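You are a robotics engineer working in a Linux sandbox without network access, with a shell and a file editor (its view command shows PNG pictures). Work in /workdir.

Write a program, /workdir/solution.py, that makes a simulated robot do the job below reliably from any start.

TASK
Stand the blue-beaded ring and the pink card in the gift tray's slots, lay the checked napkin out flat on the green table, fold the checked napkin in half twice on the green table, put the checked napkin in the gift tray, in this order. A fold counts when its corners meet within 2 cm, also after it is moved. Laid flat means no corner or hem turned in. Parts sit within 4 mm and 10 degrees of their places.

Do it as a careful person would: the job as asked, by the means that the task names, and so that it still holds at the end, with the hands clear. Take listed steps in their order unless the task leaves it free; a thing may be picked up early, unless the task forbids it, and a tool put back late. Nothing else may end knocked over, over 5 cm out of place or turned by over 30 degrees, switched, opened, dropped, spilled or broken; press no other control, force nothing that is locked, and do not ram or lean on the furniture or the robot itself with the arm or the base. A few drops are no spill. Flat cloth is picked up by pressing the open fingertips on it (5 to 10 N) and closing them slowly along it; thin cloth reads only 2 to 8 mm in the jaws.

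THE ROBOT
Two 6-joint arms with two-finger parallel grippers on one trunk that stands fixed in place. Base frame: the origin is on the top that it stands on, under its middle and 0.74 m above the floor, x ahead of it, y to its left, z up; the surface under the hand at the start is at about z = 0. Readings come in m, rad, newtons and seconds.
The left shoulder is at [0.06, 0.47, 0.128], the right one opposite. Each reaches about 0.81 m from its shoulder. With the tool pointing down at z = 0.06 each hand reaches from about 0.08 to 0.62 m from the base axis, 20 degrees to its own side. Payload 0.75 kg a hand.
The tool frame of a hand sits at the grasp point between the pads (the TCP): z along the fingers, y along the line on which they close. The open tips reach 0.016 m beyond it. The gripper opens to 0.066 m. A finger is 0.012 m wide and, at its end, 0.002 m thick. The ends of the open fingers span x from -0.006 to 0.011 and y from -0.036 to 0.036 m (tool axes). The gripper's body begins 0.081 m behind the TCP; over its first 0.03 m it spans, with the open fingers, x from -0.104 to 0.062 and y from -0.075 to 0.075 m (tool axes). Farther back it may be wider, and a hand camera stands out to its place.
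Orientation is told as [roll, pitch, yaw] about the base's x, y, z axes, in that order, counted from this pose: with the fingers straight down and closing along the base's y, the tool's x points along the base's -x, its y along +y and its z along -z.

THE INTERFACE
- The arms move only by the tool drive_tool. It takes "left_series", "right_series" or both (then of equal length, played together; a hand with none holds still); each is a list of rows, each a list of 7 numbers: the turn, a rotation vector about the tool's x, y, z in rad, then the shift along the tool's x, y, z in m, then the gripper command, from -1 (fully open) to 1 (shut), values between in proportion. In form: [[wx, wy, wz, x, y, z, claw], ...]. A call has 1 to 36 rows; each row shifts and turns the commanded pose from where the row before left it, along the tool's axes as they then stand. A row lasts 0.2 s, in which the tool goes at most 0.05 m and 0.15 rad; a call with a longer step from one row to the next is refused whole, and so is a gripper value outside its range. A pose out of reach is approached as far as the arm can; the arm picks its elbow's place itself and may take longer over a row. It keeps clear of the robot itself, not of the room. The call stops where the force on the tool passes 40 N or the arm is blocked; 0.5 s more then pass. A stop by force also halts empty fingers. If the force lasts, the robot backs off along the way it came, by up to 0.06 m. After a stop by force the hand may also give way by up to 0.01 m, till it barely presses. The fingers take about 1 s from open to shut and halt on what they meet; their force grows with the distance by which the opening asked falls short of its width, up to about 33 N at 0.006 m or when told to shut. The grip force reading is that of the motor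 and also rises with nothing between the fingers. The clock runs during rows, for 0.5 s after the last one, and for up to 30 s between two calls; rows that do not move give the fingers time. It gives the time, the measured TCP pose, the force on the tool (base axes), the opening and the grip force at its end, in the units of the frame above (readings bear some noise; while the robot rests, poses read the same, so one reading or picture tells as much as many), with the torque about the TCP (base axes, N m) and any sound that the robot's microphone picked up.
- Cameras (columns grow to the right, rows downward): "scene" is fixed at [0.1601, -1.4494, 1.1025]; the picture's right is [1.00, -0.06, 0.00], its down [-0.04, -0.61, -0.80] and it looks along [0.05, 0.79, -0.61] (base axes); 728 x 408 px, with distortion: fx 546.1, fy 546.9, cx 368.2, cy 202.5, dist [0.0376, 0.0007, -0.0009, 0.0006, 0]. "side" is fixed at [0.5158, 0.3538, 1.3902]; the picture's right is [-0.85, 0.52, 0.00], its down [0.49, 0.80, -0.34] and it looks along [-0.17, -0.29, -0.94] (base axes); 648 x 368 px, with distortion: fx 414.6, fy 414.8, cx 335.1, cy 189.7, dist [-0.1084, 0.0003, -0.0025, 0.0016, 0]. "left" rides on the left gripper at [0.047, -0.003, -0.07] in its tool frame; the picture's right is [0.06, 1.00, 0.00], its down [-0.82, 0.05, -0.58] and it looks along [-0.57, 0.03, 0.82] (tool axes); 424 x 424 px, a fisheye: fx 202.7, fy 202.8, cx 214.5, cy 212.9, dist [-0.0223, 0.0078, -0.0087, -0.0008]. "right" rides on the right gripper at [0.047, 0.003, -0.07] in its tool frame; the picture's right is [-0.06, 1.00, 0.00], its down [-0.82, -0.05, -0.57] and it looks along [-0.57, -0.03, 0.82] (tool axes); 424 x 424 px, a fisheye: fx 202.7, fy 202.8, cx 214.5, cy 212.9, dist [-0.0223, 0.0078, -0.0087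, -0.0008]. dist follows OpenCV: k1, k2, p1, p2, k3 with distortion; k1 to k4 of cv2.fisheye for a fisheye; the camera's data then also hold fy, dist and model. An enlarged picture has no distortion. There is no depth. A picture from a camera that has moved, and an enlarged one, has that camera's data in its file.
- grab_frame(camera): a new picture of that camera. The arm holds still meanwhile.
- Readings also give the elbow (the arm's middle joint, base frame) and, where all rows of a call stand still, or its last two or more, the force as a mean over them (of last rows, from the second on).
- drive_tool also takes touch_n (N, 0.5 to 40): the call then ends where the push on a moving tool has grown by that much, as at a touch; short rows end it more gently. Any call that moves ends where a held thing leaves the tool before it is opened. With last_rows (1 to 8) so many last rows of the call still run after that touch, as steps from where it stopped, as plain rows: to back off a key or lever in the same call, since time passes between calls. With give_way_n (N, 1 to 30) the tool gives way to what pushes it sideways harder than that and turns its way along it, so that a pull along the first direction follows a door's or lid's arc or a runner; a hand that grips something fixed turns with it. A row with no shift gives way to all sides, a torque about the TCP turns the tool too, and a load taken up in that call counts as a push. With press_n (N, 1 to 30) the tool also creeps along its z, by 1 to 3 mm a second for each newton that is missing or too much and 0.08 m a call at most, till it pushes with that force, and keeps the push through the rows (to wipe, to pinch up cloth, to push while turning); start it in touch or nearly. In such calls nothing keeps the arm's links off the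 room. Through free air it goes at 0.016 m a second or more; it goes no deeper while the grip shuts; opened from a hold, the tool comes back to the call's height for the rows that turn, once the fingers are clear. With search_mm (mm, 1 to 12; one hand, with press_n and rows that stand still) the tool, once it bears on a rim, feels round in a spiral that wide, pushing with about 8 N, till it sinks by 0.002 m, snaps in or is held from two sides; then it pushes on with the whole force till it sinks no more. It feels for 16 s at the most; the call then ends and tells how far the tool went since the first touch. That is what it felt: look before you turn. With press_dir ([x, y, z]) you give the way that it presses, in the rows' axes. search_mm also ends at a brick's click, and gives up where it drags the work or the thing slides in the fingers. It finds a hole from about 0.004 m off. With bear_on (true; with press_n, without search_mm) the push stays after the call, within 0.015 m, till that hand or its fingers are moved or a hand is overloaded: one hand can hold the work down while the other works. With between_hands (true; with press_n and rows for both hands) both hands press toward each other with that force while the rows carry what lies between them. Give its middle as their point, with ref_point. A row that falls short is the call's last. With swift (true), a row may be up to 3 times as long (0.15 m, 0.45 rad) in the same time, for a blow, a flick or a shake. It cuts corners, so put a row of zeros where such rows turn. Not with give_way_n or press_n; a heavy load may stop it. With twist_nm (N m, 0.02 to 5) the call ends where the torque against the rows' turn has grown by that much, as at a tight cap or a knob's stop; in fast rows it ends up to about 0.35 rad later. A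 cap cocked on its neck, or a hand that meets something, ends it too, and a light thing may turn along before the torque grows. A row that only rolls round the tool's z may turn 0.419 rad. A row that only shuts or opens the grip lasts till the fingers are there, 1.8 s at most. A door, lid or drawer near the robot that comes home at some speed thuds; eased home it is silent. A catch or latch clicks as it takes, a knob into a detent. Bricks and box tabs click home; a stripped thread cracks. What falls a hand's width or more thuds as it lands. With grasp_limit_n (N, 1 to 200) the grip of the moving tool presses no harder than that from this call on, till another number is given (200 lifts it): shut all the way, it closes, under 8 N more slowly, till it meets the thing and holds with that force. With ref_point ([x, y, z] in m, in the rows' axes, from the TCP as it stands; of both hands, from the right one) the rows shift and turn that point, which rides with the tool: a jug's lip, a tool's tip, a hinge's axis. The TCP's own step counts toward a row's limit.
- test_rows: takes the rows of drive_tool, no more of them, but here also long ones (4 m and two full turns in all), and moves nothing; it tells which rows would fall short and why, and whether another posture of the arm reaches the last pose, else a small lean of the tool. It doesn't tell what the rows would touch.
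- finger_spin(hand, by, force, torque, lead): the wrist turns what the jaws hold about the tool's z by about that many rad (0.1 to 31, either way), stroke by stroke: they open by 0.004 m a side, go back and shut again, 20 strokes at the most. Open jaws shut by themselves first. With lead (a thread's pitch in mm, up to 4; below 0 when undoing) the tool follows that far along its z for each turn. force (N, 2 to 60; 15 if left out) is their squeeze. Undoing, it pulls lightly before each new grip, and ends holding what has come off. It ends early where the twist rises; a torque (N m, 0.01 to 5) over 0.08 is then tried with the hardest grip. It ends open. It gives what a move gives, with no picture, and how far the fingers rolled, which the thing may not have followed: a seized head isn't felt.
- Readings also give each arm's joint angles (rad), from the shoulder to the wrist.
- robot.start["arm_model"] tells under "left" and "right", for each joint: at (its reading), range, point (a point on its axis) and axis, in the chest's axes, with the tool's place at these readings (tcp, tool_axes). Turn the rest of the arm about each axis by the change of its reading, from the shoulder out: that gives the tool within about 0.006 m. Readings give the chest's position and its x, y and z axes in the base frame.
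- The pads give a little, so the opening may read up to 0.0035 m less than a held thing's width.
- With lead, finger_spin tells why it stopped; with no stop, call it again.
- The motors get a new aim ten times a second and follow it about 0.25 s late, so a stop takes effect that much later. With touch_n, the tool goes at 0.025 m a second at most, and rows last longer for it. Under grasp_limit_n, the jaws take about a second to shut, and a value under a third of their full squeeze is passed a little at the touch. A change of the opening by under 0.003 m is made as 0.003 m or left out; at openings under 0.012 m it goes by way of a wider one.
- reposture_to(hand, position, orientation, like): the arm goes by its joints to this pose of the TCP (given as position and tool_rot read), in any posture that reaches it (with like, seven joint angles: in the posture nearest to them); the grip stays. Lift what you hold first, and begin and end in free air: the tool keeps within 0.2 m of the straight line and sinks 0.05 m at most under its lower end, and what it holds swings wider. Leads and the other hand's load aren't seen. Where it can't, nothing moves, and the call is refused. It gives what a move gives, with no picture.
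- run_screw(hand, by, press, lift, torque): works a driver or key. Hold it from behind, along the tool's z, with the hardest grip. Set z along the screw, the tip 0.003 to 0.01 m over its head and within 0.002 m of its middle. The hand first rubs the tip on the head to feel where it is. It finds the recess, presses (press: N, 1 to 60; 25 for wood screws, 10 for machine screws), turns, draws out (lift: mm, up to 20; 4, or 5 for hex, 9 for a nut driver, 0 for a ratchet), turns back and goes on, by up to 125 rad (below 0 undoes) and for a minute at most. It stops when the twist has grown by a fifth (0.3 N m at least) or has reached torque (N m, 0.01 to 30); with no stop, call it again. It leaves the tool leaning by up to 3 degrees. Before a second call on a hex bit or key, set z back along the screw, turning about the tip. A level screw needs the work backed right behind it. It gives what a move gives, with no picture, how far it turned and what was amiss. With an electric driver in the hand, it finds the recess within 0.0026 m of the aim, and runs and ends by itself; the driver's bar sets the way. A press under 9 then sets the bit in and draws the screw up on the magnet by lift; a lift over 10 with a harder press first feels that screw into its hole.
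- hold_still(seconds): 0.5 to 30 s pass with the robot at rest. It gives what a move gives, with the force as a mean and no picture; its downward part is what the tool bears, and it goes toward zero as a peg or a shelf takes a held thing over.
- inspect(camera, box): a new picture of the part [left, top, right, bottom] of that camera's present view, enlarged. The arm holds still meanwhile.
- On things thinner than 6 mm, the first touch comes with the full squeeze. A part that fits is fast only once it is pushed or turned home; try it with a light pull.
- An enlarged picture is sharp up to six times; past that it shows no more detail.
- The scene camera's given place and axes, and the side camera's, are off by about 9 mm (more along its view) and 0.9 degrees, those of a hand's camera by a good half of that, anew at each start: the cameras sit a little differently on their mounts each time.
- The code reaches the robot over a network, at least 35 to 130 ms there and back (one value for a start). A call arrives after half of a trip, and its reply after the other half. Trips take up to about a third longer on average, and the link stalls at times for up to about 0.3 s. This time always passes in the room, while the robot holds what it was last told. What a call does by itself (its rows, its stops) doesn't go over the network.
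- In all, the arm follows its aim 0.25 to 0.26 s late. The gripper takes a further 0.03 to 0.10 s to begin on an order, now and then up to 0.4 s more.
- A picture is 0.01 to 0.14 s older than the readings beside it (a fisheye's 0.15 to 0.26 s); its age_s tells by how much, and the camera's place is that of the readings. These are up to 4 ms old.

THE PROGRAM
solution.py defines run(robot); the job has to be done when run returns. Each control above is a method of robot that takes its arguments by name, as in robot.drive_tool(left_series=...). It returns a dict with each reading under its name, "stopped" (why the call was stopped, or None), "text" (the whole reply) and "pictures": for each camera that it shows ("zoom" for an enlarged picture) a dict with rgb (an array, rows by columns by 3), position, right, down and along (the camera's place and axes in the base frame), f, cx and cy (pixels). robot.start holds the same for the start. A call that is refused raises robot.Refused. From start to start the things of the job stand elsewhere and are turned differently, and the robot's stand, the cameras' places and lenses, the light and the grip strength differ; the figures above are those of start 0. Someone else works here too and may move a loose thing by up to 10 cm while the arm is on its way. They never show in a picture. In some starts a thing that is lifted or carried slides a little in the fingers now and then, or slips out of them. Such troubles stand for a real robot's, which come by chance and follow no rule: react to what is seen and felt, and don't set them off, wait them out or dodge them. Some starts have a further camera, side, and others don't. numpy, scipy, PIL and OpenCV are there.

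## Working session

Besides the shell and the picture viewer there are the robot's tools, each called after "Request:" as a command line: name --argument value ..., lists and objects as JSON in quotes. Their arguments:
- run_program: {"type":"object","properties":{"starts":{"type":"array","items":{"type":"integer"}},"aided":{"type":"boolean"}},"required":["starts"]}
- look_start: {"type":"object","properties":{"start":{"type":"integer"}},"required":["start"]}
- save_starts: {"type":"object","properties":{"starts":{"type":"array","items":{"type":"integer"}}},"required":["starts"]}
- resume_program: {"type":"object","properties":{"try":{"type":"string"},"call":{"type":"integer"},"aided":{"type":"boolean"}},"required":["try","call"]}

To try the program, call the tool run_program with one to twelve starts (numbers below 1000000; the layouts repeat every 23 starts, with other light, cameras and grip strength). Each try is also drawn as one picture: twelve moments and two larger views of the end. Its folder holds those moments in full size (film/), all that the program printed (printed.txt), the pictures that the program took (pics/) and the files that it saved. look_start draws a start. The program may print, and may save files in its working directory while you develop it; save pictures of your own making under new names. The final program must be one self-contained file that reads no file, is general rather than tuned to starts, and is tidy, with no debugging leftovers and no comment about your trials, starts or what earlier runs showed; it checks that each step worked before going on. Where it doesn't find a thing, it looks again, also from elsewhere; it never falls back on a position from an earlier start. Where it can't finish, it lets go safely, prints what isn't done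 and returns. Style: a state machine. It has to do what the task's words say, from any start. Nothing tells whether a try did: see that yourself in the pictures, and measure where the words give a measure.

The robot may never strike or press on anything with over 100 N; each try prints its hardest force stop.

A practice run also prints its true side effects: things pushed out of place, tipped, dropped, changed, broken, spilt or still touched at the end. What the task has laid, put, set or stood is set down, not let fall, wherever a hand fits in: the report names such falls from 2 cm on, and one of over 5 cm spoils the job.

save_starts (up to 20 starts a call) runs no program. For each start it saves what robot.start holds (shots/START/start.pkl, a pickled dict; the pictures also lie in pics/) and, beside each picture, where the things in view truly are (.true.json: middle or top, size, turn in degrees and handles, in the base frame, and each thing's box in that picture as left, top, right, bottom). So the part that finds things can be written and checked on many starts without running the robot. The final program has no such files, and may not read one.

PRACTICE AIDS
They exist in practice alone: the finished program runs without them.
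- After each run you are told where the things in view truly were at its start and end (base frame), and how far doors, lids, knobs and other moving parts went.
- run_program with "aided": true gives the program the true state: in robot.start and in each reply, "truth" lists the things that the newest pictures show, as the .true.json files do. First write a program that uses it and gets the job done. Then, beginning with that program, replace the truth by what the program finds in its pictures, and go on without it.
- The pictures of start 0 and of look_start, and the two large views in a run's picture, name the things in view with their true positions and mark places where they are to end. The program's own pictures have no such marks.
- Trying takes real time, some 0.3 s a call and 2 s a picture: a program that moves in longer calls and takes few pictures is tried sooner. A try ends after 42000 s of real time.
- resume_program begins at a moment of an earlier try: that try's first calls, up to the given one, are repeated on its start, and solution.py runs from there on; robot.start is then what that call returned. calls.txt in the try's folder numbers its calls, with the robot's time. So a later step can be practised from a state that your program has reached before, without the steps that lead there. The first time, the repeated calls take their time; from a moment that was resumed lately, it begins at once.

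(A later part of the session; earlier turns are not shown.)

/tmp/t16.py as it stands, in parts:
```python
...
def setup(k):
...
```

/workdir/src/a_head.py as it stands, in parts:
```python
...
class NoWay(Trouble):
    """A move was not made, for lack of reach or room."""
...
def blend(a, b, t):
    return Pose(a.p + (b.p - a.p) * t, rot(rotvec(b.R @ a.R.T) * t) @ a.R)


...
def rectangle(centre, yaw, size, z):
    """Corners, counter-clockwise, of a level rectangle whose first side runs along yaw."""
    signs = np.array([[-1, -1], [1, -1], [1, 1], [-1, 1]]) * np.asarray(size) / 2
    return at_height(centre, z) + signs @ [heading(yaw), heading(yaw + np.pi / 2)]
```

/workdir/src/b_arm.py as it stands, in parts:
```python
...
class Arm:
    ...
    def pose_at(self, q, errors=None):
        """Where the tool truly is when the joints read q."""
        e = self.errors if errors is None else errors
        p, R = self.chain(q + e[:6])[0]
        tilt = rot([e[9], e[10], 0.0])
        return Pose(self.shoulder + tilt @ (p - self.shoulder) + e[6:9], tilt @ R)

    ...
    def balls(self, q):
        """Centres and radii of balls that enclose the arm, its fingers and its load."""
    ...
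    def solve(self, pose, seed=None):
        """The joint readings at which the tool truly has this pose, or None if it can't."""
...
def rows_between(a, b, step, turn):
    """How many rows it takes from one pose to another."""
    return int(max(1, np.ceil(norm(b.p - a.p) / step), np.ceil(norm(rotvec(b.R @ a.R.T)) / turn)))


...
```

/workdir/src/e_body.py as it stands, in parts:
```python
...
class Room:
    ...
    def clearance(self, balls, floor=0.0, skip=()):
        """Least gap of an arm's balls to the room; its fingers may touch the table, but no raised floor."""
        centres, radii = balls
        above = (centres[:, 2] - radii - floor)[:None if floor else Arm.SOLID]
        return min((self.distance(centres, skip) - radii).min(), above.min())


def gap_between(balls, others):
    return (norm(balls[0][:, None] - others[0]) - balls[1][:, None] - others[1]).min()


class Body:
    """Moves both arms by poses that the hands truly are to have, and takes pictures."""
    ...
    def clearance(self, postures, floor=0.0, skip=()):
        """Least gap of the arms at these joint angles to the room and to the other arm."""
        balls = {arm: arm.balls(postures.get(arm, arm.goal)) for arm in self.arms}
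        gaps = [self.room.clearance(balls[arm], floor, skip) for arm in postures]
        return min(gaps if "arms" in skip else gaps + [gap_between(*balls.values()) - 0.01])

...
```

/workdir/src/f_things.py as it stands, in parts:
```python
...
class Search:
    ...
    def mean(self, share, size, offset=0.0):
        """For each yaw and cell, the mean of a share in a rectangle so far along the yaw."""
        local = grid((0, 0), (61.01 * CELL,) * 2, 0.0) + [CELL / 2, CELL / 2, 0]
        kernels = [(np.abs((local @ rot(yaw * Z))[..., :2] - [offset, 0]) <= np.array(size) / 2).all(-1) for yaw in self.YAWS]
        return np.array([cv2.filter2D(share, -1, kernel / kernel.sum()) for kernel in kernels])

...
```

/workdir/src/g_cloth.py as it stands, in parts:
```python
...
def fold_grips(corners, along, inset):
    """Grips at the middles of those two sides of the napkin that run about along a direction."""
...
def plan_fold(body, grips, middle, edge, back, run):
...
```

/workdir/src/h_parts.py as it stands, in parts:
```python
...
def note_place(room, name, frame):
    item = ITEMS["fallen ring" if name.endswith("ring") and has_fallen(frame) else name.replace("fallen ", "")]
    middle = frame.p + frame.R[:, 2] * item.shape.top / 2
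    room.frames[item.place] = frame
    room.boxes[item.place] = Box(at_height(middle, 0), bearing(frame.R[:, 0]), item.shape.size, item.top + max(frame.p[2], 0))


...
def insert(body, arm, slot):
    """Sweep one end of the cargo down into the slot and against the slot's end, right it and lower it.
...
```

```bash
cd /workdir && cat src/a_head.py src/b_arm.py
```

```text
"""Pack the gift tray: ring and card into their slots, napkin spread, folded twice and laid in.

Lengths are in metres and angles in radians, all in the base frame unless a name says otherwise.
A hand's pose has the tool's axes and lies between the fingertips.
"""
import itertools
from collections import Counter, namedtuple

import cv2
import numpy as np
from scipy import ndimage
from scipy.optimize import least_squares
from scipy.spatial.transform import Rotation

X, Y, Z = np.eye(3)
OPEN = 0.066                                # widest opening of the jaws
TIP = np.array([0.0035, 0.0, 0.016])        # middle of the fingertips, in the tool frame
DOWN = np.diag([-1.0, 1.0, -1.0])           # tool axes with the fingers straight down


HOOK = [lambda *a, **k: None]  # dev
LOG = lambda *a, **k: HOOK[0](*a, **k)  # dev


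class Trouble(Exception):
    """A step did not work out."""


class Unseen(Trouble):
    """A thing is not in the pictures."""


class NoWay(Trouble):
    """A move was not made, for lack of reach or room."""


class Stopped(Trouble):
    """The robot ended a move early."""


class Lost(Stopped):
    """What a hand held has left it."""


# ---------------------------------------------------------------------------- geometry

Pose = namedtuple("Pose", "p R")


def norm(v):
    return np.linalg.norm(v, axis=-1)


def unit(v):
    v = np.asarray(v, float)
    return v / np.maximum(norm(v), 1e-12)[..., None]


def rot(w):
    return cv2.Rodrigues(np.asarray(w, float))[0]


def rotvec(R):
    return Rotation.from_matrix(R).as_rotvec()


def nearest_rotation(M):
    u, _, v = np.linalg.svd(M)
    return u @ v


def wrap(angle, period=2 * np.pi):
    return (angle + period / 2) % period - period / 2


def heading(angle):
    return np.array([np.cos(angle), np.sin(angle), 0.0])


def bearing(v):
    return np.arctan2(v[1], v[0])


def at_height(p, z):
    return np.array([p[0], p[1], z], float)


def attitude(yaw, lean=0.0, toward=None):
    """Tool axes turned by yaw about the vertical, the fingers leaning toward a bearing."""
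    toward = yaw if toward is None else toward
    return rot(lean * heading(toward - np.pi / 2)) @ rot(yaw * Z) @ DOWN


def yaw_of(R):
    """The yaw that attitude() takes to give these axes."""
    M = R @ DOWN
    return np.arctan2(M[1, 0] - M[0, 1], M[0, 0] + M[1, 1])


def compose(a, b):
    """Pose b, told in a's axes, in the frame that a is told in."""
    return Pose(a.p + a.R @ b.p, a.R @ b.R)


def inverse(a):
    return Pose(-a.R.T @ a.p, a.R.T)


def shifted(pose, by):
    return Pose(pose.p + by, pose.R)


def backed(pose, by):
    """A hand's pose, drawn back along its fingers."""
    return shifted(pose, -by * pose.R[:, 2])


def blend(a, b, t):
    return Pose(a.p + (b.p - a.p) * t, rot(rotvec(b.R @ a.R.T) * t) @ a.R)


def outside(beyond):
    """Distance from a solid, given how far a point lies beyond its faces."""
    return norm(np.maximum(beyond, 0)) + np.minimum(beyond.max(-1), 0)


def drum_distance(centre, size, points):
    """Distance from an upright drum of some radius and height."""
    return outside(np.stack([norm((points - centre)[..., :2]), points[..., 2]], -1) - size)


def rectangle(centre, yaw, size, z):
    """Corners, counter-clockwise, of a level rectangle whose first side runs along yaw."""
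    signs = np.array([[-1, -1], [1, -1], [1, 1], [-1, 1]]) * np.asarray(size) / 2
    return at_height(centre, z) + signs @ [heading(yaw), heading(yaw + np.pi / 2)]
from a_head import *

# ---------------------------------------------------------------------------- arms


class Arm:
    """One arm: its kinematics, the errors of its readings, and what it was last told."""

    JOINTS = [0, 1, 3, 4, 5, 6]
    # Spread of the errors: joint zeros, place and tilt of the base, place and turn of the camera.
    SPREAD = np.array([0.03] * 6 + [0.003] * 3 + [0.003] * 2 + [0.006] * 3 + [0.007] * 3)
    STIFFNESS = np.array([200.0, 400.0, 190.0, 50.0, 50.0, 20.0])       # of the joints, N m per rad
    # Balls that enclose the gripper's body and camera: x, y, z from the fingertips, and radius.
    HAND = np.array([[0.045, 0.0, -0.09, 0.025], [-0.09, 0.0, -0.112, 0.022], [-0.045, 0.0, -0.125, 0.035],
                     [0.0, 0.055, -0.12, 0.03], [0.0, -0.055, -0.12, 0.03], [0.0, 0.0, -0.14, 0.045]])
    FINGER = np.array([[-0.005, 0.016, -0.068, 0.026], [-0.003, 0.011, -0.04, 0.018], [-0.001, 0.005, -0.015, 0.011]])
    SOLID = 16                                                          # so many balls come before the fingers'
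    NO_BALLS = np.zeros((0, 4))
    # The robot keeps these balls of the hand out of a drum of this radius and height round the arm's base.
    ENVELOPE = np.array([[x, side * y, z, radius] for side in (1, -1) for x, y, z, radius in (
        (-0.006, 0.034, -0.054, 0.023), (-0.067, 0.028, -0.117, 0.022), (0.029, 0.038, -0.102, 0.024))])
    DRUM = np.array([0.117, 0.083])

    def __init__(self, start, name):
        self.name = name
        self.side = 1 if name == "left" else -1
        model = start["arm_model"][name]
        chest, axes = np.array(start["chest position"]), np.array(start["chest axes"])
        self.zero = np.array(model["at"])[self.JOINTS]
        self.limits = np.array(model["range"])[self.JOINTS]
        self.points = np.array(model["point"])[self.JOINTS] @ axes + chest
        self.axes = unit(np.array(model["axis"])[self.JOINTS] @ axes)
        R = nearest_rotation((np.array(model["tool_axes"]) @ axes).T)
        self.tool = Pose(np.array(model["tcp"]) @ axes + chest + R @ TIP, R)
        self.shoulder = self.points[1]
        self.errors = np.zeros(len(self.SPREAD))
        self.read(start)
        self.mount = compose(inverse(self.reading), camera_pose(start["pictures"][name]))
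        self.bias, self.push = np.zeros(6), np.zeros(3)
        self.berth = 0.008                  # that the hand gives the drum
        self.cargo = None                   # the rigid thing in the hand
        self.width = OPEN if self.gap > OPEN - 0.003 else self.gap
        self.take_reading_as_command()

    def read(self, reply):
        R = Rotation.from_euler("xyz", reply[self.name + "_tool_rot"]).as_matrix() @ DOWN
        self.reading = Pose(reply[self.name + "_position"] + R @ TIP, R)
        self.q = self.joints_of(self.reading, np.array(reply[self.name + "_joint angles"])[self.JOINTS])
        self.gap = reply[self.name + "_grip_width"]
        self.force = np.array(reply.get(self.name + "_mean force", reply[self.name + "_force"]))

    def take_reading_as_command(self):
        self.command, self.goal, self.way = self.reading, self.q, np.zeros(6)

    def chain(self, q):
        """Tool pose, and a point and the direction of each joint's axis, at these joint angles."""
        R, t = np.eye(3), np.zeros(3)
        points, axes = np.empty((6, 3)), np.empty((6, 3))
        for j in range(6):
            points[j], axes[j] = R @ self.points[j] + t, R @ self.axes[j]
            R = R @ rot(self.axes[j] * (q[j] - self.zero[j]))
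            t = points[j] - R @ self.points[j]
        return Pose(R @ self.tool.p + t, R @ self.tool.R), points, axes

    def invert(self, pose, seed):
        """Joint angles next to the seed that come nearest to a pose, and by how much they miss it."""
        q = np.array(seed, float)
        for _ in range(25):
            (p, R), points, axes = self.chain(q)
            miss = np.r_[pose.p - p, 0.2 * rotvec(pose.R @ R.T)]
            if norm(miss) < 1e-6:
                break
            J = np.r_[np.cross(axes, p - points).T, 0.2 * axes.T]
            step = np.linalg.solve(J.T @ J + 1e-6 * np.eye(6), J.T @ miss)
            q += step * min(1.0, 0.5 / np.abs(step).max())
        return q, norm(miss)

    def joints_of(self, reading, seed):
        q, miss = self.invert(reading, seed)
        return q if miss < 1e-4 and np.abs(q - seed).max() < 0.005 else np.array(seed)

    def pose_at(self, q, errors=None):
        """Where the tool truly is when the joints read q."""
        e = self.errors if errors is None else errors
        p, R = self.chain(q + e[:6])[0]
        tilt = rot([e[9], e[10], 0.0])
        return Pose(self.shoulder + tilt @ (p - self.shoulder) + e[6:9], tilt @ R)

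    def mount_with(self, errors):
        return Pose(self.mount.p + errors[11:14], rot(errors[14:17]) @ self.mount.R)

    def camera_at(self, q, errors=None):
        e = self.errors if errors is None else errors
        return compose(self.pose_at(q, e), self.mount_with(e))

    @property
    def parked(self):
        """Joint angles at which the arm is out of the other one's way."""
        return self.solve(self.upright(np.array([0.34, 0.44 * self.side, 0.24]), -0.5 * self.side))

    @property
    def load(self):
        """Balls round the cargo."""
        return self.cargo.balls if self.cargo else self.NO_BALLS

    @property
    def pose(self):
        return self.pose_at(self.q)

    @property
    def aim(self):
        return self.pose_at(self.goal)

    def balls(self, q):
        """Centres and radii of balls that enclose the arm, its fingers and its load."""
        (p, R), points, axes = self.chain(q + self.errors[:6])
        shoulder, elbow, wrist = points[[1, 2, 4]]
        knee = elbow + 0.06 * np.sign(self.axes[1] @ np.cross(self.tool.p - self.shoulder, Z)) * unit(
            np.cross(axes[1], elbow - shoulder))
        finger = self.FINGER + [0, self.width / 2, 0, 0]
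        hand = np.r_[self.HAND, finger, finger * [1, -1, 1, 1], self.load]
        centres = np.r_[np.linspace(shoulder, knee, 5)[1:], np.linspace(elbow, wrist, 6), p + hand[:, :3] @ R.T]
        return centres, np.r_[[0.045] * 10, hand[:, 3]]

    def posture_for(self, pose):
        """A first guess of the joint angles: elbow up, forearm unrolled, wrist bent down."""
        out = pose.p - 0.216 * pose.R[:, 2] - self.shoulder
        sense = self.axes[0, 2]
        q = np.array([sense * bearing(out), 0.0, 1.5, 0.0, 1.5, 0.0])
        R = self.chain(q)[0].R
        swing = np.cross(R[:, 2], pose.R[:, 2])
        R = rot(unit(swing) * np.arctan2(norm(swing), R[:, 2] @ pose.R[:, 2])) @ R
        q[5] = np.sign(self.axes[5] @ self.tool.R[:, 2]) * rotvec(R.T @ pose.R)[2]
        return q

    def solve(self, pose, seed=None):
        """The joint readings at which the tool truly has this pose, or None if it can't."""
        e = self.errors
        untilt = rot([-e[9], -e[10], 0.0])
        ideal = Pose(self.shoulder + untilt @ (pose.p - self.shoulder - e[6:9]), untilt @ pose.R)
        q, miss = self.invert(ideal, self.posture_for(ideal) if seed is None else seed + e[:6])
        q -= e[:6]
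        if seed is None:
            q[5] = wrap(q[5])
        return q if miss < 1e-4 and self.margin(q) > 0 else None

    def upright(self, tip, yaw, least=0.0):
        """The pose at a point that leans outward no more than the arm needs to reach it."""
        upper, fore, hand = norm(np.diff([self.shoulder, self.points[2], self.points[4], self.tool.p], axis=0))
        out, leans = tip - self.shoulder, np.arange(least, 1.75, 0.02)
        far, high = norm(out[:2]) - hand * np.sin(leans), out[2] + hand * np.cos(leans)
        span = np.hypot(far, high)
        dip = np.arccos(np.clip((span ** 2 + fore ** 2 - upper ** 2) / (2 * span * fore), -1, 1))
        bend = np.pi / 2 - leans + np.arctan2(high, far) - dip
        strain = np.maximum(span - upper - fore + 0.036, 0) * 30 + np.maximum(bend - self.limits[4, 1] + 0.2, 0)
        return Pose(np.asarray(tip, float), attitude(yaw, leans[np.argmin(strain + 0.3 * leans)], bearing(out)))

    def margin(self, q):
        """How far a posture is from the joints' ends, a straight elbow, a straight wrist and the arm's base."""
        ends = min((q - self.limits[:, 0]).min(), (self.limits[:, 1] - q).min()) - 0.05
        p, R = self.chain(q)[0]
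        base = drum_distance(self.shoulder, self.DRUM, p + self.ENVELOPE[:, :3] @ R.T) - self.ENVELOPE[:, 3]
        return min(ends, q[2] - 0.4, q[4] - 0.2, 20 * (base.min() - self.berth))

    def lead(self, q):
        """By how much the joints' command has to lead them against sag and friction, and to push."""
        (p, _), points, axes = self.chain(q)
        reach = norm((points[4] - self.shoulder)[:2])
        sag = np.array([0.0, -0.05 * reach, -0.0045, 0.0, -0.0015, 0.0])
        friction = np.array([0.0033, 0.009 + 0.018 * reach, 0.006, 0.0025, 0.003, 0.005])
        return self.bias + sag + self.way * friction + np.cross(axes, p - points) @ self.push / self.STIFFNESS

    def learn(self):
        """At rest in free air: take up a part of what the joints that moved fell short of their goal."""
        short = 0.6 * np.clip(self.goal - self.q, -0.02, 0.02) * (np.abs(self.way) == 1)
        self.bias, self.goal = self.bias + short, self.goal - short

    def order(self, q, width):
        """The pose to command next, so that the joints go to q, and the gripper's value for this width."""
        self.way = np.clip(self.way + (q - self.goal) / 0.001, -1, 1)
        self.goal, self.width = q, width
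        self.command = self.chain(q + self.lead(q))[0]
        return self.command, np.clip(1 - 2 * width / OPEN, -1, 1)


def drive_row(old, new, claw):
    shift, turn = compose(inverse(old), new)
    return [float(v) for v in np.r_[rotvec(turn), shift + TIP - turn @ TIP, claw]]


def rows_between(a, b, step, turn):
    """How many rows it takes from one pose to another."""
    return int(max(1, np.ceil(norm(b.p - a.p) / step), np.ceil(norm(rotvec(b.R @ a.R.T)) / turn)))


def camera_pose(data):
    axes = np.array([data["right"], data["down"], data["along"]], float)
    return Pose(np.array(data["position"], float), nearest_rotation(axes.T))
```

```bash
cd /workdir && cat src/e_body.py src/f_map.py
```

```text
from d_calib import *

# ---------------------------------------------------------------------------- motion

ROW_SHIFT, ROW_TURN, ROWS = 0.038, 0.125, 36    # longest row that is planned, and rows in a call
CEILING = 0.075                                 # hands that travel keep above this
ARM_BASE = np.array([0.1, 0.08])                # radius and height of the room that an arm's base takes

Box = namedtuple("Box", "centre yaw size top")
Choice = namedtuple("Choice", "cost pose q")


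def box_distance(box, points):
    local = (points - at_height(box.centre, 0)) @ rot(box.yaw * Z)
    return outside(np.abs(local) - [box.size[0] / 2, box.size[1] / 2, box.top])


class Room:
    """What the arms have to keep clear of. Walls may rise from the table's far and left edges."""

    def __init__(self, shoulders):
        self.shoulders = shoulders
        self.table = np.array([0.0, 0.72, 0.57, 0.07, 0.6])
        self.frames, self.homes = {}, {}    # of the loose things: where they are, and where they were first grasped
        self.boxes = {"mast": Box(-0.02 * X, 0.0, (0.09, 0.045), 1.0),
                      "mast's foot": Box(np.zeros(3), 0.0, (0.1, 0.1), 0.1)}

    def distance(self, points, skip=()):
        """How far points are from the walls and the things on the table."""
        gaps = [self.table[1 + k] - 0.005 - points @ heading(self.table[0] + k * np.pi / 2) for k in (0, 1)]
        gaps += [drum_distance(shoulder, ARM_BASE, points) for shoulder in self.shoulders]
        return np.min(gaps + [box_distance(box, points) for name, box in self.boxes.items() if name not in skip], axis=0)

    def on_table(self, points):
        """How far points are inside the table's edges."""
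        return np.min([self.table[1 + k] - points @ heading(self.table[0] + k * np.pi / 2) for k in range(4)], axis=0)

    def clearance(self, balls, floor=0.0, skip=()):
        """Least gap of an arm's balls to the room; its fingers may touch the table, but no raised floor."""
        centres, radii = balls
        above = (centres[:, 2] - radii - floor)[:None if floor else Arm.SOLID]
        return min((self.distance(centres, skip) - radii).min(), above.min())


def gap_between(balls, others):
    return (norm(balls[0][:, None] - others[0]) - balls[1][:, None] - others[1]).min()


class Body:
    """Moves both arms by poses that the hands truly are to have, and takes pictures."""

    def __init__(self, robot):
        self.robot = robot
        self.left, self.right = self.arms = [Arm(robot.start, name) for name in ("left", "right")]
        self.room = Room([arm.shoulder for arm in self.arms])
        self.greens = {}

    def other(self, arm):
        return self.right if arm is self.left else self.left

    def note(self, reply):
        for arm in self.arms:
            arm.read(reply)
        return reply

    def synchronise(self, arm):
        """Make the arm's commanded pose known, by sending it to where it is."""
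        p, R = arm.reading
        turn = Rotation.from_matrix(R @ DOWN).as_euler("xyz")
        arm.take_reading_as_command()
        self.note(self.robot.reposture_to(hand=arm.name, position=(p - R @ TIP).tolist(),
                                          orientation=turn.tolist(), like=np.insert(arm.q, 2, 0.0).tolist()))

    def clearance(self, postures, floor=0.0, skip=()):
        """Least gap of the arms at these joint angles to the room and to the other arm."""
        balls = {arm: arm.balls(postures.get(arm, arm.goal)) for arm in self.arms}
        gaps = [self.room.clearance(balls[arm], floor, skip) for arm in postures]
        return min(gaps if "arms" in skip else gaps + [gap_between(*balls.values()) - 0.01])

    def ranked(self, arm, poses, costs=None, skip=()):
        """Those poses that the arm has reach and room for, with their cost and joint angles, easiest first."""
        choices = []
        for pose, cost in zip(poses, np.zeros(len(poses)) if costs is None else costs):
            q = arm.solve(pose)
            room = -1 if q is None else self.room.clearance(arm.balls(q), skip=skip)
            if room > 0.003:
                cost += (np.exp(-room / 0.015) + np.exp(-arm.margin(q) / 0.15) + 0.5 * (1 + pose.R[2, 2])
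                         + 0.05 * norm(q - arm.goal) + 0.03 * q[5] ** 2)
                choices.append(Choice(cost, pose, q))
        return sorted(choices, key=lambda choice: choice.cost)

    def play(self, tracks, free=True, **options):
        """Run tracks, each a list of joint angles and openings; a short one waits at its end."""
        series = {arm: [] for arm in tracks}
        for i in range(max(len(track) for track in tracks.values())):
            steps = {arm: (arm.command, *arm.order(*track[min(i, len(track) - 1)])) for arm, track in tracks.items()}
            parts = max(rows_between(old, new, 0.047, 0.145) for old, new, _ in steps.values())
            for arm, (old, new, claw) in steps.items():
                poses = [blend(old, new, k / parts) for k in range(parts + 1)]
                series[arm] += [drive_row(a, b, claw) for a, b in zip(poses, poses[1:])]
        for first in range(0, max(map(len, series.values())), ROWS):
            reply = self.note(self.robot.drive_tool(
                **{arm.name + "_series": rows[first:first + ROWS] for arm, rows in series.items()}, **options))
            if reply["stopped"] or "approached as far as" in reply["text"]:
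                for arm in tracks:
                    arm.push = np.zeros(3)
                    arm.berth += 0.005 * ("the robot's body" in reply["text"])
                    self.synchronise(arm)
                why = reply["stopped"] or "a row fell short"
                raise Lost(why) if "left the tool" in why else Stopped(why)
        for arm in tracks if free else ():
            arm.learn()

    def plan(self, paths, starts, step=ROW_SHIFT, skip=()):
        """Joint angles, row by row, that take the hands in straight lines through equally long lists of poses."""
        corners = {arm: [arm.pose_at(starts[arm])] + list(path) for arm, path in paths.items()}
        least = min(0.0, self.clearance(starts, skip=skip) - 0.002)
        rows = [starts]
        for k in range(min(map(len, paths.values()))):
            count = max(rows_between(*corner[k:k + 2], step, ROW_TURN) for corner in corners.values())
            for t in np.arange(1, count + 1) / count:
                poses = {arm: blend(*corner[k:k + 2], t) for arm, corner in corners.items()}
                rows.append({arm: arm.solve(pose, rows[-1][arm]) for arm, pose in poses.items()})
                if any(q is None for q in rows[-1].values()) or self.clearance(rows[-1], skip=skip) < least:
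                    raise NoWay(f"no way through {[pose.p.round(2).tolist() for pose in poses.values()]}")
        return {arm: [row[arm] for row in rows[1:]] for arm in paths}

    def run(self, plans, widths=None, rest=0, **options):
        self.play({arm: [(q, (widths or {}).get(arm, arm.width)) for q in plan + plan[-1:] * rest]
                   for arm, plan in plans.items()}, **options)

    def follow(self, paths, step=ROW_SHIFT, skip=(), **options):
        self.run(self.plan(paths, {arm: arm.goal for arm in paths}, step, skip), **options)

    def move(self, poses, **options):
        self.follow({arm: [pose] for arm, pose in poses.items()}, **options)

    def swing(self, stops):
        """Joint angles, row by row, that pass through these postures with each joint at an even pace."""
        rows = []
        for a, b in zip(stops, stops[1:]):
            ways = [[arm.pose_at(q) for q in np.linspace(a[arm], b[arm], 7)] for arm in a]
            pace = max(max(norm(v.p - u.p) / ROW_SHIFT, norm(rotvec(v.R @ u.R.T)) / ROW_TURN)
                       for way in ways for u, v in zip(way, way[1:]))
            count = max(1, int(np.ceil(6 * pace)))
            rows += [{arm: a[arm] + (b[arm] - a[arm]) * (i + 1) / count for arm in a} for i in range(count)]
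        return rows

    def detours(self, starts, ends):
        """Lists of postures to pass through, the simplest first."""
        def raised(postures, by):
            found = {arm: arm.solve(arm.upright(pose.p + by * Z, yaw_of(pose.R)), q)
                     for arm, q in postures.items() for pose in [arm.pose_at(q)]}
            return {arm: postures[arm] if q is None else q for arm, q in found.items()}

        yield []
        for by in (0.06, 0.15):
            first, last = raised(starts, by), raised(ends, by)
            yield from ([first], [last], [first, last])
            for arm in starts if len(starts) > 1 else ():
                yield [first, {**first, arm: last[arm]}, last]
        aside = {arm: np.r_[arm.parked[:5], (starts[arm][5] + ends[arm][5]) / 2] for arm in starts}
        for arm in starts:
            yield [first, {**first, arm: aside[arm]}, {**last, arm: aside[arm]}, last]
        yield [first, aside, last]
        rng = np.random.default_rng(0)
        for _ in range(60):
            via = {arm: (first[arm] + last[arm]) / 2 + rng.normal(0, 0.35, 6) * [1, 1, 1, 0.5, 1, 1] for arm in starts}
            if all(arm.margin(q) > 0 for arm, q in via.items()):
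                yield from ([via], [first, via, last])

    def travel(self, postures, widths=None, rest=1, skip=()):
        """Take the arms to these joint angles by a way that is well clear of everything."""
        starts = {arm: arm.goal for arm in postures}
        at_start, at_end = (self.clearance(stop, CEILING, skip) - 0.003 for stop in (starts, postures))
        for vias in self.detours(starts, postures):
            rows = self.swing([starts, *vias, postures])
            if all(self.clearance(row, CEILING, skip) > min(0.02, at_start + 0.003 * i,
                                                            at_end + 0.003 * (len(rows) - 1 - i))
                   for i, row in enumerate(rows)):
                return self.run({arm: [row[arm] for row in rows] for arm in postures}, widths, rest)
        raise NoWay("no free way for the arms")

    def alone(self, arm, q):
        """Postures for this arm at q, with the other one out of the way."""
        return {arm: q, self.other(arm): self.other(arm).parked}

    def settle(self, poses, tolerance=0.001, tries=3, skip=()):
        """Move in free air, and correct till the fingertips are within a tolerance."""
        for _ in range(tries):
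            poses = {arm: pose for arm, pose in poses.items() if norm(arm.pose.p - pose.p) > tolerance}
            if poses:
                self.move(poses, rest=1, skip=skip)

    def bear_down(self, arms, force):
        """From just above, lower the fingertips till they sink no more, and press with this force."""
        for arm in arms:
            arm.push = -force * Z
        for _ in range(10):
            heights = {arm: arm.pose.p[2] for arm in arms}
            self.play({arm: [(arm.goal, arm.width)] * 2 for arm in arms}, free=False)
            arms = [arm for arm in arms if heights[arm] - arm.pose.p[2] > 0.0008]
            if not arms:
                return
            for arm in arms:
                sunk = shifted(arm.chain(arm.goal)[0], (arm.pose.p[2] - heights[arm]) * Z)
                arm.goal = arm.invert(sunk, arm.goal)[0]
        raise Trouble("the fingertips found nothing to bear on")

    def grip(self, widths, pace=None, **options):
        """Set the openings; with a pace, by about so much in each row."""
        count = 1 if pace is None else max(1, int(max(abs(w - arm.width) for arm, w in widths.items()) / pace))
        self.play({arm: [(arm.goal + 0.0003 * ((count - 1 - i) % 2), arm.width + (w - arm.width) * (i + 1) / count)
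                         for i in range(count)] for arm, w in widths.items()}, free=False, **options)

    def look(self, arm):
        data = self.robot.grab_frame(camera=arm.name)["pictures"][arm.name]
        return Picture(arm, data, self.greens.get(arm))

    def zoom(self, arm, point, radius):
        """An enlarged picture of a ball around a point."""
        view = View(self.robot.start["pictures"][arm.name], arm.camera_at(arm.q))
        half = view.focal[0] * min(np.arctan2(radius, norm(point - view.p)), 0.64)
        box = np.clip(view.project(point) + [[-half], [half]], 0, 2 * view.centre.min())
        data = self.robot.inspect(camera=arm.name, box=[int(v) for v in box.ravel()])["pictures"]["zoom"]
        return Picture(arm, data, self.greens.get(arm))


# Tips' x, y (toward the arm's own side) and z, the tool's yaw (inward) and lean, and the lean's bearing.
SURVEY = {"left": [(0.38, 0.33, 0.24, 0.3, 0.0, 0.3), (0.33, 0.34, 0.18, -0.9, 0.0, 0.0),
                   (0.36, 0.25, 0.16, 0.9, -0.3, 0.9), (0.30, 0.22, 0.20, 2.3, -0.1, 0.9),
                   (0.24, 0.12, 0.17, 2.6, 0.2, 2.0), (0.33, 0.00, 0.20, 1.5, 0.35, 1.2),
                   (0.42, -0.08, 0.15, 1.3, 0.75, 1.0), (0.27, -0.12, 0.16, 1.0, 0.7, 1.2)],
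          "right": [(0.36, 0.16, 0.22, 0.9, 0.3, 0.9), (0.27, 0.14, 0.17, 2.4, 0.0, 0.9),
                    (0.26, 0.36, 0.24, 0.0, -0.2, 0.5), (0.38, 0.30, 0.14, -0.7, 0.0, 0.0),
                    (0.31, 0.32, 0.17, 0.9, -0.35, 0.6), (0.45, 0.36, 0.19, 0.1, -0.1, 0.3),
                    (0.33, 0.42, 0.20, -1.4, 0.2, -0.8), (0.42, 0.42, 0.13, 2.0, 0.3, 1.5)]}


def survey(body, higher):
    """Pictures of the table from a round of postures, raised by so much."""
    pictures = []
    for stop in zip(*(SURVEY[arm.name] for arm in body.arms)):
        postures = {}
        for arm, (x, y, z, yaw, lean, toward) in zip(body.arms, stop):
            postures[arm] = arm.solve(Pose(np.array([x, arm.side * y, z + higher]),
                                           attitude(-arm.side * yaw, lean, -arm.side * toward)))
        body.travel(postures, widths=dict.fromkeys(body.arms, OPEN))
        pictures += [body.look(arm) for arm in body.arms]
    return pictures
from f_things import *

# ---------------------------------------------------------------------------- the napkin, seen from above

SIDE = 0.34                 # of the napkin
BITE = 0.046                # the jaws' opening for a pinch

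Corner = namedtuple("Corner", "index p outward angle true")
Grip = namedtuple("Grip", "p across")       # where to pinch, and the bearing along which the jaws close
Hem = namedtuple("Hem", "merit grips")


def checks(image, mask):
    """For each cell a number whose angle is four times that of the checks, and whose size is up to one."""
    def blur(values, width, order=0):
        return ndimage.gaussian_filter(values.astype(np.float32), width, order)

    image = (image - blur(image * mask, 5) / np.maximum(blur(mask, 5), 1e-3)) * mask
    saddle = blur(image, 2, (0, 2)) - blur(image, 2, (2, 0)) + 2j * blur(image, 2, (1, 1))
    return mask * saddle ** 2 / np.maximum(blur(np.abs(saddle) ** 2, 4), 1e-4)


def fit_line(points):
    """A point on the line through these points, and its direction from the first toward the last."""
    direction = np.linalg.svd(points - points.mean(0), full_matrices=False)[2][0]
    return points.mean(0), direction * np.sign(direction @ (points[-1] - points[0]))


def crossing(first, second):
    (a, u), (b, v) = first, second
    return a + u * np.cross(b - a, v)[2] / np.cross(u, v)[2]


class TopView:
    """The napkin as several pictures show it, laid onto a grid at the height of a level."""

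    CELL = 0.002

    def __init__(self, pictures, room, level=0.002, centre=(0.37, 0.02), size=(0.8, 1.25)):
        self.origin = at_height(np.asarray(centre[:2]) - np.asarray(size) / 2, level)
        points = self.points(np.moveaxis(np.indices((np.array(size) / self.CELL).astype(int))[::-1], 0, -1))
        total, cloth, weave = (np.zeros(points.shape[:2], kind) for kind in (float, float, complex))
        bed = box_distance(room.boxes["bed"], points) < 0.005
        self.rgb = np.zeros(points.shape)  # dev
        for picture in pictures:
            view = picture.view()
            pixels = view.project(points)
            blue, red = sample(picture.blue, pixels), sample(picture.red, pixels)
            free = in_sight(picture, points) & (sample(picture.light, pixels) > 0.25)
            weight = np.minimum(ndimage.distance_transform_edt(free) / 10, 1) ** 2
            weight *= (view.p[2] / norm(points - view.p)) ** 4 / norm(points - view.p) ** 2
            share = np.clip((red + 0.5 * blue) / 0.195, 0, 1) * (blue > red)
            share[bed] = ndimage.binary_closing(blue - red > 0.25, np.ones((9, 9)))[bed]
            total += weight
            cloth += weight * share
            weave += weight * checks(blue - red, ndimage.binary_erosion(free & (share > 0.5)))
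            self.rgb += weight[..., None] * np.stack([sample(picture.rgb[..., k], pixels) for k in range(3)], -1)  # dev
        seen = total > 0.02
        total = np.maximum(total, 1e-9)
        self.rgb /= total[..., None]  # dev
        self.share, self.weave = cloth / total, weave / total
        self.bare = ndimage.binary_dilation(seen & (self.share < 0.5), iterations=3) * 1.0
        cloth = ndimage.binary_opening(seen & (room.distance(points, ["bed"]) > 0) & (self.share >= 0.5))
        found = blobs(ndimage.binary_fill_holes(cloth), 500)
        if not found:
            raise Unseen("the napkin is not in view")
        self.mask = max(found, key=lambda blob: np.abs(self.weave[blob]).sum())
        self.depth = (ndimage.distance_transform_edt(self.mask) - 0.5) * self.CELL
        self.cloth = self.points(pixels_of(self.mask))
        self.area, self.middle = len(self.cloth) * self.CELL ** 2, self.cloth.mean(0)
        self.outline = self.trace()

    def points(self, cells):
        return self.origin + self.CELL * np.concatenate([cells[..., ::-1], 0 * cells[..., :1]], -1)

    def cells(self, points):
        return (np.asarray(points) - self.origin)[..., 1::-1] / self.CELL

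    def trace(self):
        """Points round the napkin, a cell apart and counter-clockwise."""
        fine = cv2.resize(ndimage.gaussian_filter(self.mask.astype(np.float32), 0.7), None, fx=3, fy=3) > 0.5
        contour = max(cv2.findContours(fine.astype(np.uint8), cv2.RETR_EXTERNAL, cv2.CHAIN_APPROX_NONE)[0], key=len)
        points = ndimage.gaussian_filter1d(self.points((contour[:, 0] - 1) / 3), 2, axis=0, mode="wrap")
        along = np.r_[0, np.cumsum(norm(np.diff(points, axis=0)))]
        return np.array([np.interp(np.arange(0, along[-1], self.CELL), along, c) for c in points.T]).T

    def at(self, index):
        return self.outline[np.asarray(index) % len(self.outline)]

    def grain(self, point, radius=0.018):
        """Bearing of the checks round a point, up to quarter turns, and how plain it is."""
        weave = self.weave[self.mask][norm(self.cloth - point) < radius]
        return -np.angle(weave.sum()) / 4, abs(weave.sum()) / max(np.abs(weave).sum(), 1e-9)

    def corners(self, span=13):
        """The outline's convex corners; true ones are square, with both sides along the checks."""
        index = np.arange(len(self.outline))
        back, on = (unit(self.at(index + k * span) - self.at(index + k * 2)) for k in (-1, 1))
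        turn = np.arctan2(np.cross(-back, on)[:, 2], (-back * on).sum(1))
        corners = []
        for i in np.flatnonzero((turn > 0.5) & (turn == ndimage.maximum_filter1d(turn, span, mode="wrap"))):
            sides = [fit_line(self.at(i + k * np.arange(3, span + 1))) for k in (-1, 1)]
            p, inward = crossing(*sides), unit(sides[0][1] + sides[1][1])
            p = p if norm(p - self.at(i)) < 0.008 else self.at(i)
            angle = np.arccos(np.clip(sides[0][1] @ sides[1][1], -1, 1))
            grain, plain = self.grain(p + 0.025 * inward)
            askew = abs(wrap(bearing(inward) + np.pi / 4 - grain, np.pi / 2))
            square = np.exp(-((angle - 1.52) / 0.35) ** 2 - (askew / 0.3) ** 2) * min(1, 0.4 + plain)
            pointed = 0.6 * np.clip((1.3 - angle) / 0.3, 0, 1)
            if sample(self.bare, self.cells(self.at(i + np.arange(-span, span + 1)))).min() > 0.5:
                corners.append(Corner(i, p, -inward, angle, max(square, pointed)))
        return corners

    def has_room(self, grip):
        """Whether both open fingertips would stand on the cloth."""
        tips = [grip.p + a * BITE / 2 * heading(grip.across) + b * 0.006 * heading(grip.across + np.pi / 2)
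                for a in (1, -1) for b in (1, -1)]
        return sample(self.depth, self.cells(tips)).min() > 0.003

    def grip_across(self, indices):
        """The first grip across the outline, at one of these places, that has room."""
        for i in indices:
            inward = np.cross(Z, fit_line(self.at(i + np.arange(-4, 13) * np.sign(indices[-1] - indices[0])))[1])
            inward *= np.sign(indices[-1] - indices[0])
            grip = Grip(self.at(i) + (BITE / 2 + 0.008) * inward, bearing(inward))
            if self.has_room(grip):
                return grip
        return None

    def straight_run(self, corner, sense, corners):
        """The places of the outline from a corner on, for as long as it runs about straight."""
        run = corner.index + sense * np.arange(int(1.06 * SIDE / self.CELL))
        for end in range(20, len(run)):
            points = self.at(run[:end]) - corner.p
            if np.abs(np.cross(unit(points[-1]), points)[:, 2]).max() > 0.008 + 0.04 * norm(points[-1]):
                break
        last = [(k, other) for other in corners for k in range(max(20, end - 20), min(end + 5, len(run)))
                if (run[k] - other.index) % len(self.outline) == 0]
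        return (run[:last[0][0] + 1], last[0][1].true) if last else (run[:end - 8], 0.0)

    def hems(self):
        """Straight stretches of the outline to spread the napkin by, the likeliest whole hems first."""
        corners, hems = self.corners(), []
        for corner, sense in itertools.product(corners, (1, -1)):
            run, true = self.straight_run(corner, sense, corners)
            grips = [self.grip_across(ends[4:len(run) // 2]) for ends in (run, run[::-1])]
            if None in grips or norm(grips[0].p - grips[1].p) < 0.1:
                continue
            a, b = self.at(run[[0, -1]])
            inward = sense * np.cross(Z, unit(b - a))
            grains = [self.grain(p + 0.014 * inward, 0.015)[0] for p in self.at(run[6:-6:8])]
            along = np.mean(np.abs(wrap(np.array(grains) - bearing(b - a), np.pi / 2)) < 0.3)
            short = sum(max(abs((grip.p - end) @ unit(b - a)) - 0.016, 0) for grip, end in zip(grips, (a, b)))
            hems.append(Hem(norm(b - a) / SIDE * (0.4 + along) + 0.5 * (corner.true + true) - 6 * short, grips))
        return sorted(hems, key=lambda hem: -hem.merit)

    def quad(self):
        """The four corners of straight sides fitted to the outline, and how far it strays from them."""
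        corners = np.c_[cv2.boxPoints(cv2.minAreaRect(self.outline[:, :2].astype(np.float32))), [self.origin[2]] * 4]
        for _ in range(3):
            along = unit(np.roll(corners, -1, 0) - corners)
            off = np.abs(np.cross(along, self.outline[:, None] - corners)[..., 2])
            inner = norm(self.outline[:, None] - corners).min(1) > 0.012
            points = [self.outline[inner & (off.argmin(1) == k)] for k in range(4)]
            if min(map(len, points)) < 10:
                return corners, 1.0
            sides = [fit_line(side) for side in points]
            corners = np.array([crossing(sides[k - 1], sides[k]) for k in range(4)])
        return corners, max(off.min(1).max(), 0.7 * norm(self.outline[:, None] - corners).min(0).max())
```

```bash
cd /workdir && cat /tmp/t_lay.py; echo -----; cat /tmp/t_lay2.py; echo -----; cat /tmp/t16.py; ls runs | tail -40
```

```text
import sys; sys.path.insert(0,'/tmp')
from t16 import *
import time
for k in (6,18):
    job,b,room=setup(k)
    for n in('ring','napkin'): room.boxes.pop(n)
    note_place(room,'block',Pose(np.array([0.172,0.29,0]),rot(np.pi/2*Z)))
    for ov in (0,0.02):
      V['overshoot']=ov
      for yaw in (0,0.2,-0.3,0.7):
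        C=rectangle(BENCH+[0.0,0,0],yaw,(0.34,0.34),0); out=[]
        for i in range(4):
            a,c=C[i],C[(i+1)%4]; u=unit(c-a); inw=np.cross(Z,u); t=time.time()
            lay=plan_spread(b,[Grip(a+0.011*u+0.031*inw,bearing(inw)),Grip(c-0.011*u+0.031*inw,bearing(inw))],BENCH)
            out.append('%s:%s(%.1fs)'%(['right','far','left','near'][i],lay and int(lay.back[0]),time.time()-t))
        f1=plan_fold(b,fold_grips(C,X,0.013),BENCH,np.array([0.24,0,0]),X,0.27)
        print(k,ov,yaw,*out,'fold',f1 is not None)
    C=rectangle([0.31,0,0],0,(0.17,0.34),0)
    for run in (0.22,0.25,0.28): print(run,plan_fold(b,fold_grips(C,Y,0.018),C.mean(0),np.array([0.305,-0.03,0]),Y,run) is not None)
-----
import sys; sys.path.insert(0,'/tmp')
from t16 import *
import time,g_cloth,traceback
why=[]
def first_lay(options):
    why.clear(); why.append(len(options))
    for _, arguments in sorted(options, key=lambda option: option[0])[:14]:
        try: return Lay(*arguments)
        except NoWay as e: why.append(str(e)[-45:])
g_cloth.first_lay=first_lay
plan0=Body.plan; last=[None]
def plan(self,*a,**k):
    try: return plan0(self,*a,**k)
    except NoWay as e: last[0]=str(e); raise
Body.plan=plan
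for k in (6,18):
    job,b,room=setup(k)
    for n in('ring','napkin'): room.boxes.pop(n)
    note_place(room,'block',Pose(np.array([0.172,0.29,0]),rot(np.pi/2*Z)))
    for yaw,i in ((0.2,0),(-0.3,0),(-0.3,2),(0.7,0),(0.7,1)) if k==6 else ():
        C=rectangle(BENCH+[0.0,0,0],yaw,(0.34,0.34),0)
        a,c=C[i],C[(i+1)%4]; u=unit(c-a); inw=np.cross(Z,u); G=[Grip(a+0.011*u+0.031*inw,bearing(inw)),Grip(c-0.011*u+0.031*inw,bearing(inw))]
        lay=plan_spread(b,G,BENCH)
        print(yaw,i,[g.p.round(2) for g in G],[[len(pinch_choices(b,arm,g)) for arm in b.arms] for g in G],why[:4],last)
    C=rectangle([0.31,0,0],0,(0.17,0.34),0)
    for run in (0.22,0.25): print(run,plan_fold(b,fold_grips(C,Y,0.018),C.mean(0),np.array([0.305,-0.03,0]),Y,run) is not None,why[:4],last)
    print(b.left.shoulder,b.right.shoulder)
-----
import sys,os; sys.path[:0]=['/workdir','/workdir/dev','/workdir/src']
from fake import *
from job import *
def setup(k):
    robot=Fake(k); d=Dev(robot); job=Job(d); b=robot.body=job.body; room=b.room
    for a in b.arms: b.synchronise(a)
    survey(b,0)
    T=d.truth; t=T['green table_top']['top']; room.table=np.array([0,0.745,t[1]+0.62,0.08,0.62-t[1]]); job.note_tray(np.r_[T['gift tray']['centre'][:2],0])
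    for n in('ring','full stand','block'):
        t=T[NAMES[n]]; note_place(room,n,Pose(at_height(t['centre'],0),rot(np.radians(t['yaw'])*Z)))
    c=np.array(T['checked napkin']['corners']); (x,y),size,ang=cv2.minAreaRect(c[:,:2].astype(np.float32)); room.boxes['napkin']=Box(np.array([x,y,0]),np.radians(ang),size,0.08)
    sys.stdout=sys.__stdout__
    return job,b,room
if __name__=='__main__':
  for k,name in((16,'card'),(18,'ring')):
    job,b,room=setup(k); L=b.left
    for n in('ring','stand','block','napkin'): print(n,room.boxes[n].centre.round(3),np.degrees(room.boxes[n].yaw).round(),np.round(room.boxes[n].size,3),norm((room.boxes[n].centre-L.shoulder)[:2]).round(3))
    if k==16: room.boxes.pop('ring')
    item=ITEMS[name]; frame=room.frames[item.place]; skip=[item.place,'napkin','bed']
    for label,grasps in (('own',item.grasps),('posts',grasps_of_posts() if k==18 else []),('wide',grasps_across(0.05,[0.018,0.012,0.006],0.02,0.001,offsets=(0.0,0.025,-0.025,0.033,-0.033)) if k==16 else grasps_across(0.0625,[0.026,0.012,0.004],OPEN,0.058,askews=(0,.25,-.25,.45,-.45,.6,-.6)))):
        res=[]
        for g in grasps:
            pose=compose(frame,g.pose); L.width=g.opening; r=[]
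            for by in(0,clear_of(name,frame,pose)+0.025):
                q=L.solve(backed(pose,by)); r.append(-1 if q is None else room.clearance(L.balls(q),skip=skip))
            res.append((min(r),r,g,pose))
        res.sort(key=lambda x:-x[0])
        for m,r,g,pose in res[:4]: print(k,label,np.round(r,4),round(g.awkward,2),g.pose.p.round(3),'lean',np.degrees(np.arccos(-pose.R[2,2])).round())
        res.sort(key=lambda x:-x[1][0])
        for m,r,g,pose in res[:2]: print(k,label,' best at grasp',np.round(r,4),round(g.awkward,2),g.pose.p.round(3),'lean',np.degrees(np.arccos(-pose.R[2,2])).round())
021_start6
022_start6
023_start10
023_start3
023_start4
023_start9
024_start0
024_start11
024_start14
024_start2
024_start20
024_start5
024_start6
024_start8
025_start2
025_start20
025_start6
026_start0
026_start11
026_start13
026_start14
026_start18
026_start19
026_start2
026_start20
026_start3
026_start5
026_start7
026_start8
027_start0
028_start8
029_start8
030_start13
030_start16
030_start18
030_start6
031_start13
031_start16
031_start18
031_start6
```

```bash
cd /workdir && cat > /tmp/t_lay3.py <<'E'
import sys; sys.path.insert(0,'/tmp')
from t16 import *
import time,g_cloth,traceback
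why=[]
def plan(self, paths, starts, step=ROW_SHIFT, skip=()):
        corners = {arm: [arm.pose_at(starts[arm])] + list(path) for arm, path in paths.items()}
        least = min(0.0, self.clearance(starts, skip=skip) - 0.002)
        rows = [starts]
        for k in range(min(map(len, paths.values()))):
            count = max(rows_between(*corner[k:k + 2], step, ROW_TURN) for corner in corners.values())
            for t in np.arange(1, count + 1) / count:
                poses = {arm: blend(*corner[k:k + 2], t) for arm, corner in corners.items()}
                rows.append({arm: arm.solve(pose, rows[-1][arm]) for arm, pose in poses.items()})
                if any(q is None for q in rows[-1].values()):
                    why.append(('ik',[a.name for a,q in rows[-1].items() if q is None],k,len(corners[self.left])-1,[p.p.round(2).tolist() for p in poses.values()])); raise NoWay('x')
                if self.clearance(rows[-1], skip=skip) < least:
                    B={a:a.balls(q) for a,q in rows[-1].items()}
                    why.append(('room',[round(self.room.clearance(B[a]),4) for a in B],round(gap_between(*B.values())-0.01,4),k,len(corners[self.left])-1,[p.p.round(2).tolist() for p in poses.values()],[np.degrees(np.arccos(-p.R[2,2])).round() for p in poses.values()])); raise NoWay('y')
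        return {arm: [row[arm] for row in rows[1:]] for arm in paths}
Body.plan=plan
for k in (6,18):
    job,b,room=setup(k)
    for n in('ring','napkin'): room.boxes.pop(n)
    note_place(room,'block',Pose(np.array([0.172,0.29,0]),rot(np.pi/2*Z)))
    C=rectangle([0.31,0,0],0,(0.17,0.34),0)
    for run in (0.22,):
        why.clear(); print(k,run,plan_fold(b,fold_grips(C,Y,0.018),C.mean(0),np.array([0.305,-0.03,0]),Y,run) is not None)
        for w in why[:8]: print('  ',w)
E
python /tmp/t_lay3.py
```

```text
6 0.22 True
   ('ik', ['left'], 0, 1, [[0.37, -0.08, 0.01], [0.24, -0.08, 0.01]])
   ('ik', ['left'], 0, 1, [[0.37, -0.08, 0.01], [0.24, -0.08, 0.01]])
   ('ik', ['left'], 0, 1, [[0.37, -0.08, 0.01], [0.24, -0.08, 0.01]])
   ('ik', ['left'], 12, 14, [[0.37, -0.03, 0.02], [0.24, -0.03, 0.02]])
18 0.22 False
   ('ik', ['left'], 0, 1, [[0.37, -0.08, 0.01], [0.24, -0.08, 0.01]])
   ('ik', ['left'], 0, 1, [[0.37, -0.08, 0.01], [0.24, -0.08, 0.01]])
   ('ik', ['left'], 0, 1, [[0.37, -0.08, 0.01], [0.24, -0.08, 0.01]])
   ('ik', ['left'], 12, 14, [[0.37, -0.03, 0.02], [0.24, -0.03, 0.02]])
   ('room', [np.float64(-0.001), np.float64(0.0668)], np.float64(0.0262), 0, 14, [[0.24, 0.12, 0.21], [0.37, 0.12, 0.21]], [np.float64(26.0), np.float64(44.0)])
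   ('room', [np.float64(-0.001), np.float64(0.0668)], np.float64(0.0262), 0, 14, [[0.24, 0.12, 0.21], [0.37, 0.12, 0.21]], [np.float64(26.0), np.float64(44.0)])
   ('room', [np.float64(-0.001), np.float64(0.0668)], np.float64(0.0262), 0, 14, [[0.24, 0.12, 0.21], [0.37, 0.12, 0.21]], [np.float64(26.0), np.float64(44.0)])
   ('room', [np.float64(-0.001), np.float64(0.0668)], np.float64(0.0262), 0, 14, [[0.24, 0.12, 0.21], [0.37, 0.12, 0.21]], [np.float64(26.0), np.float64(44.0)])
```

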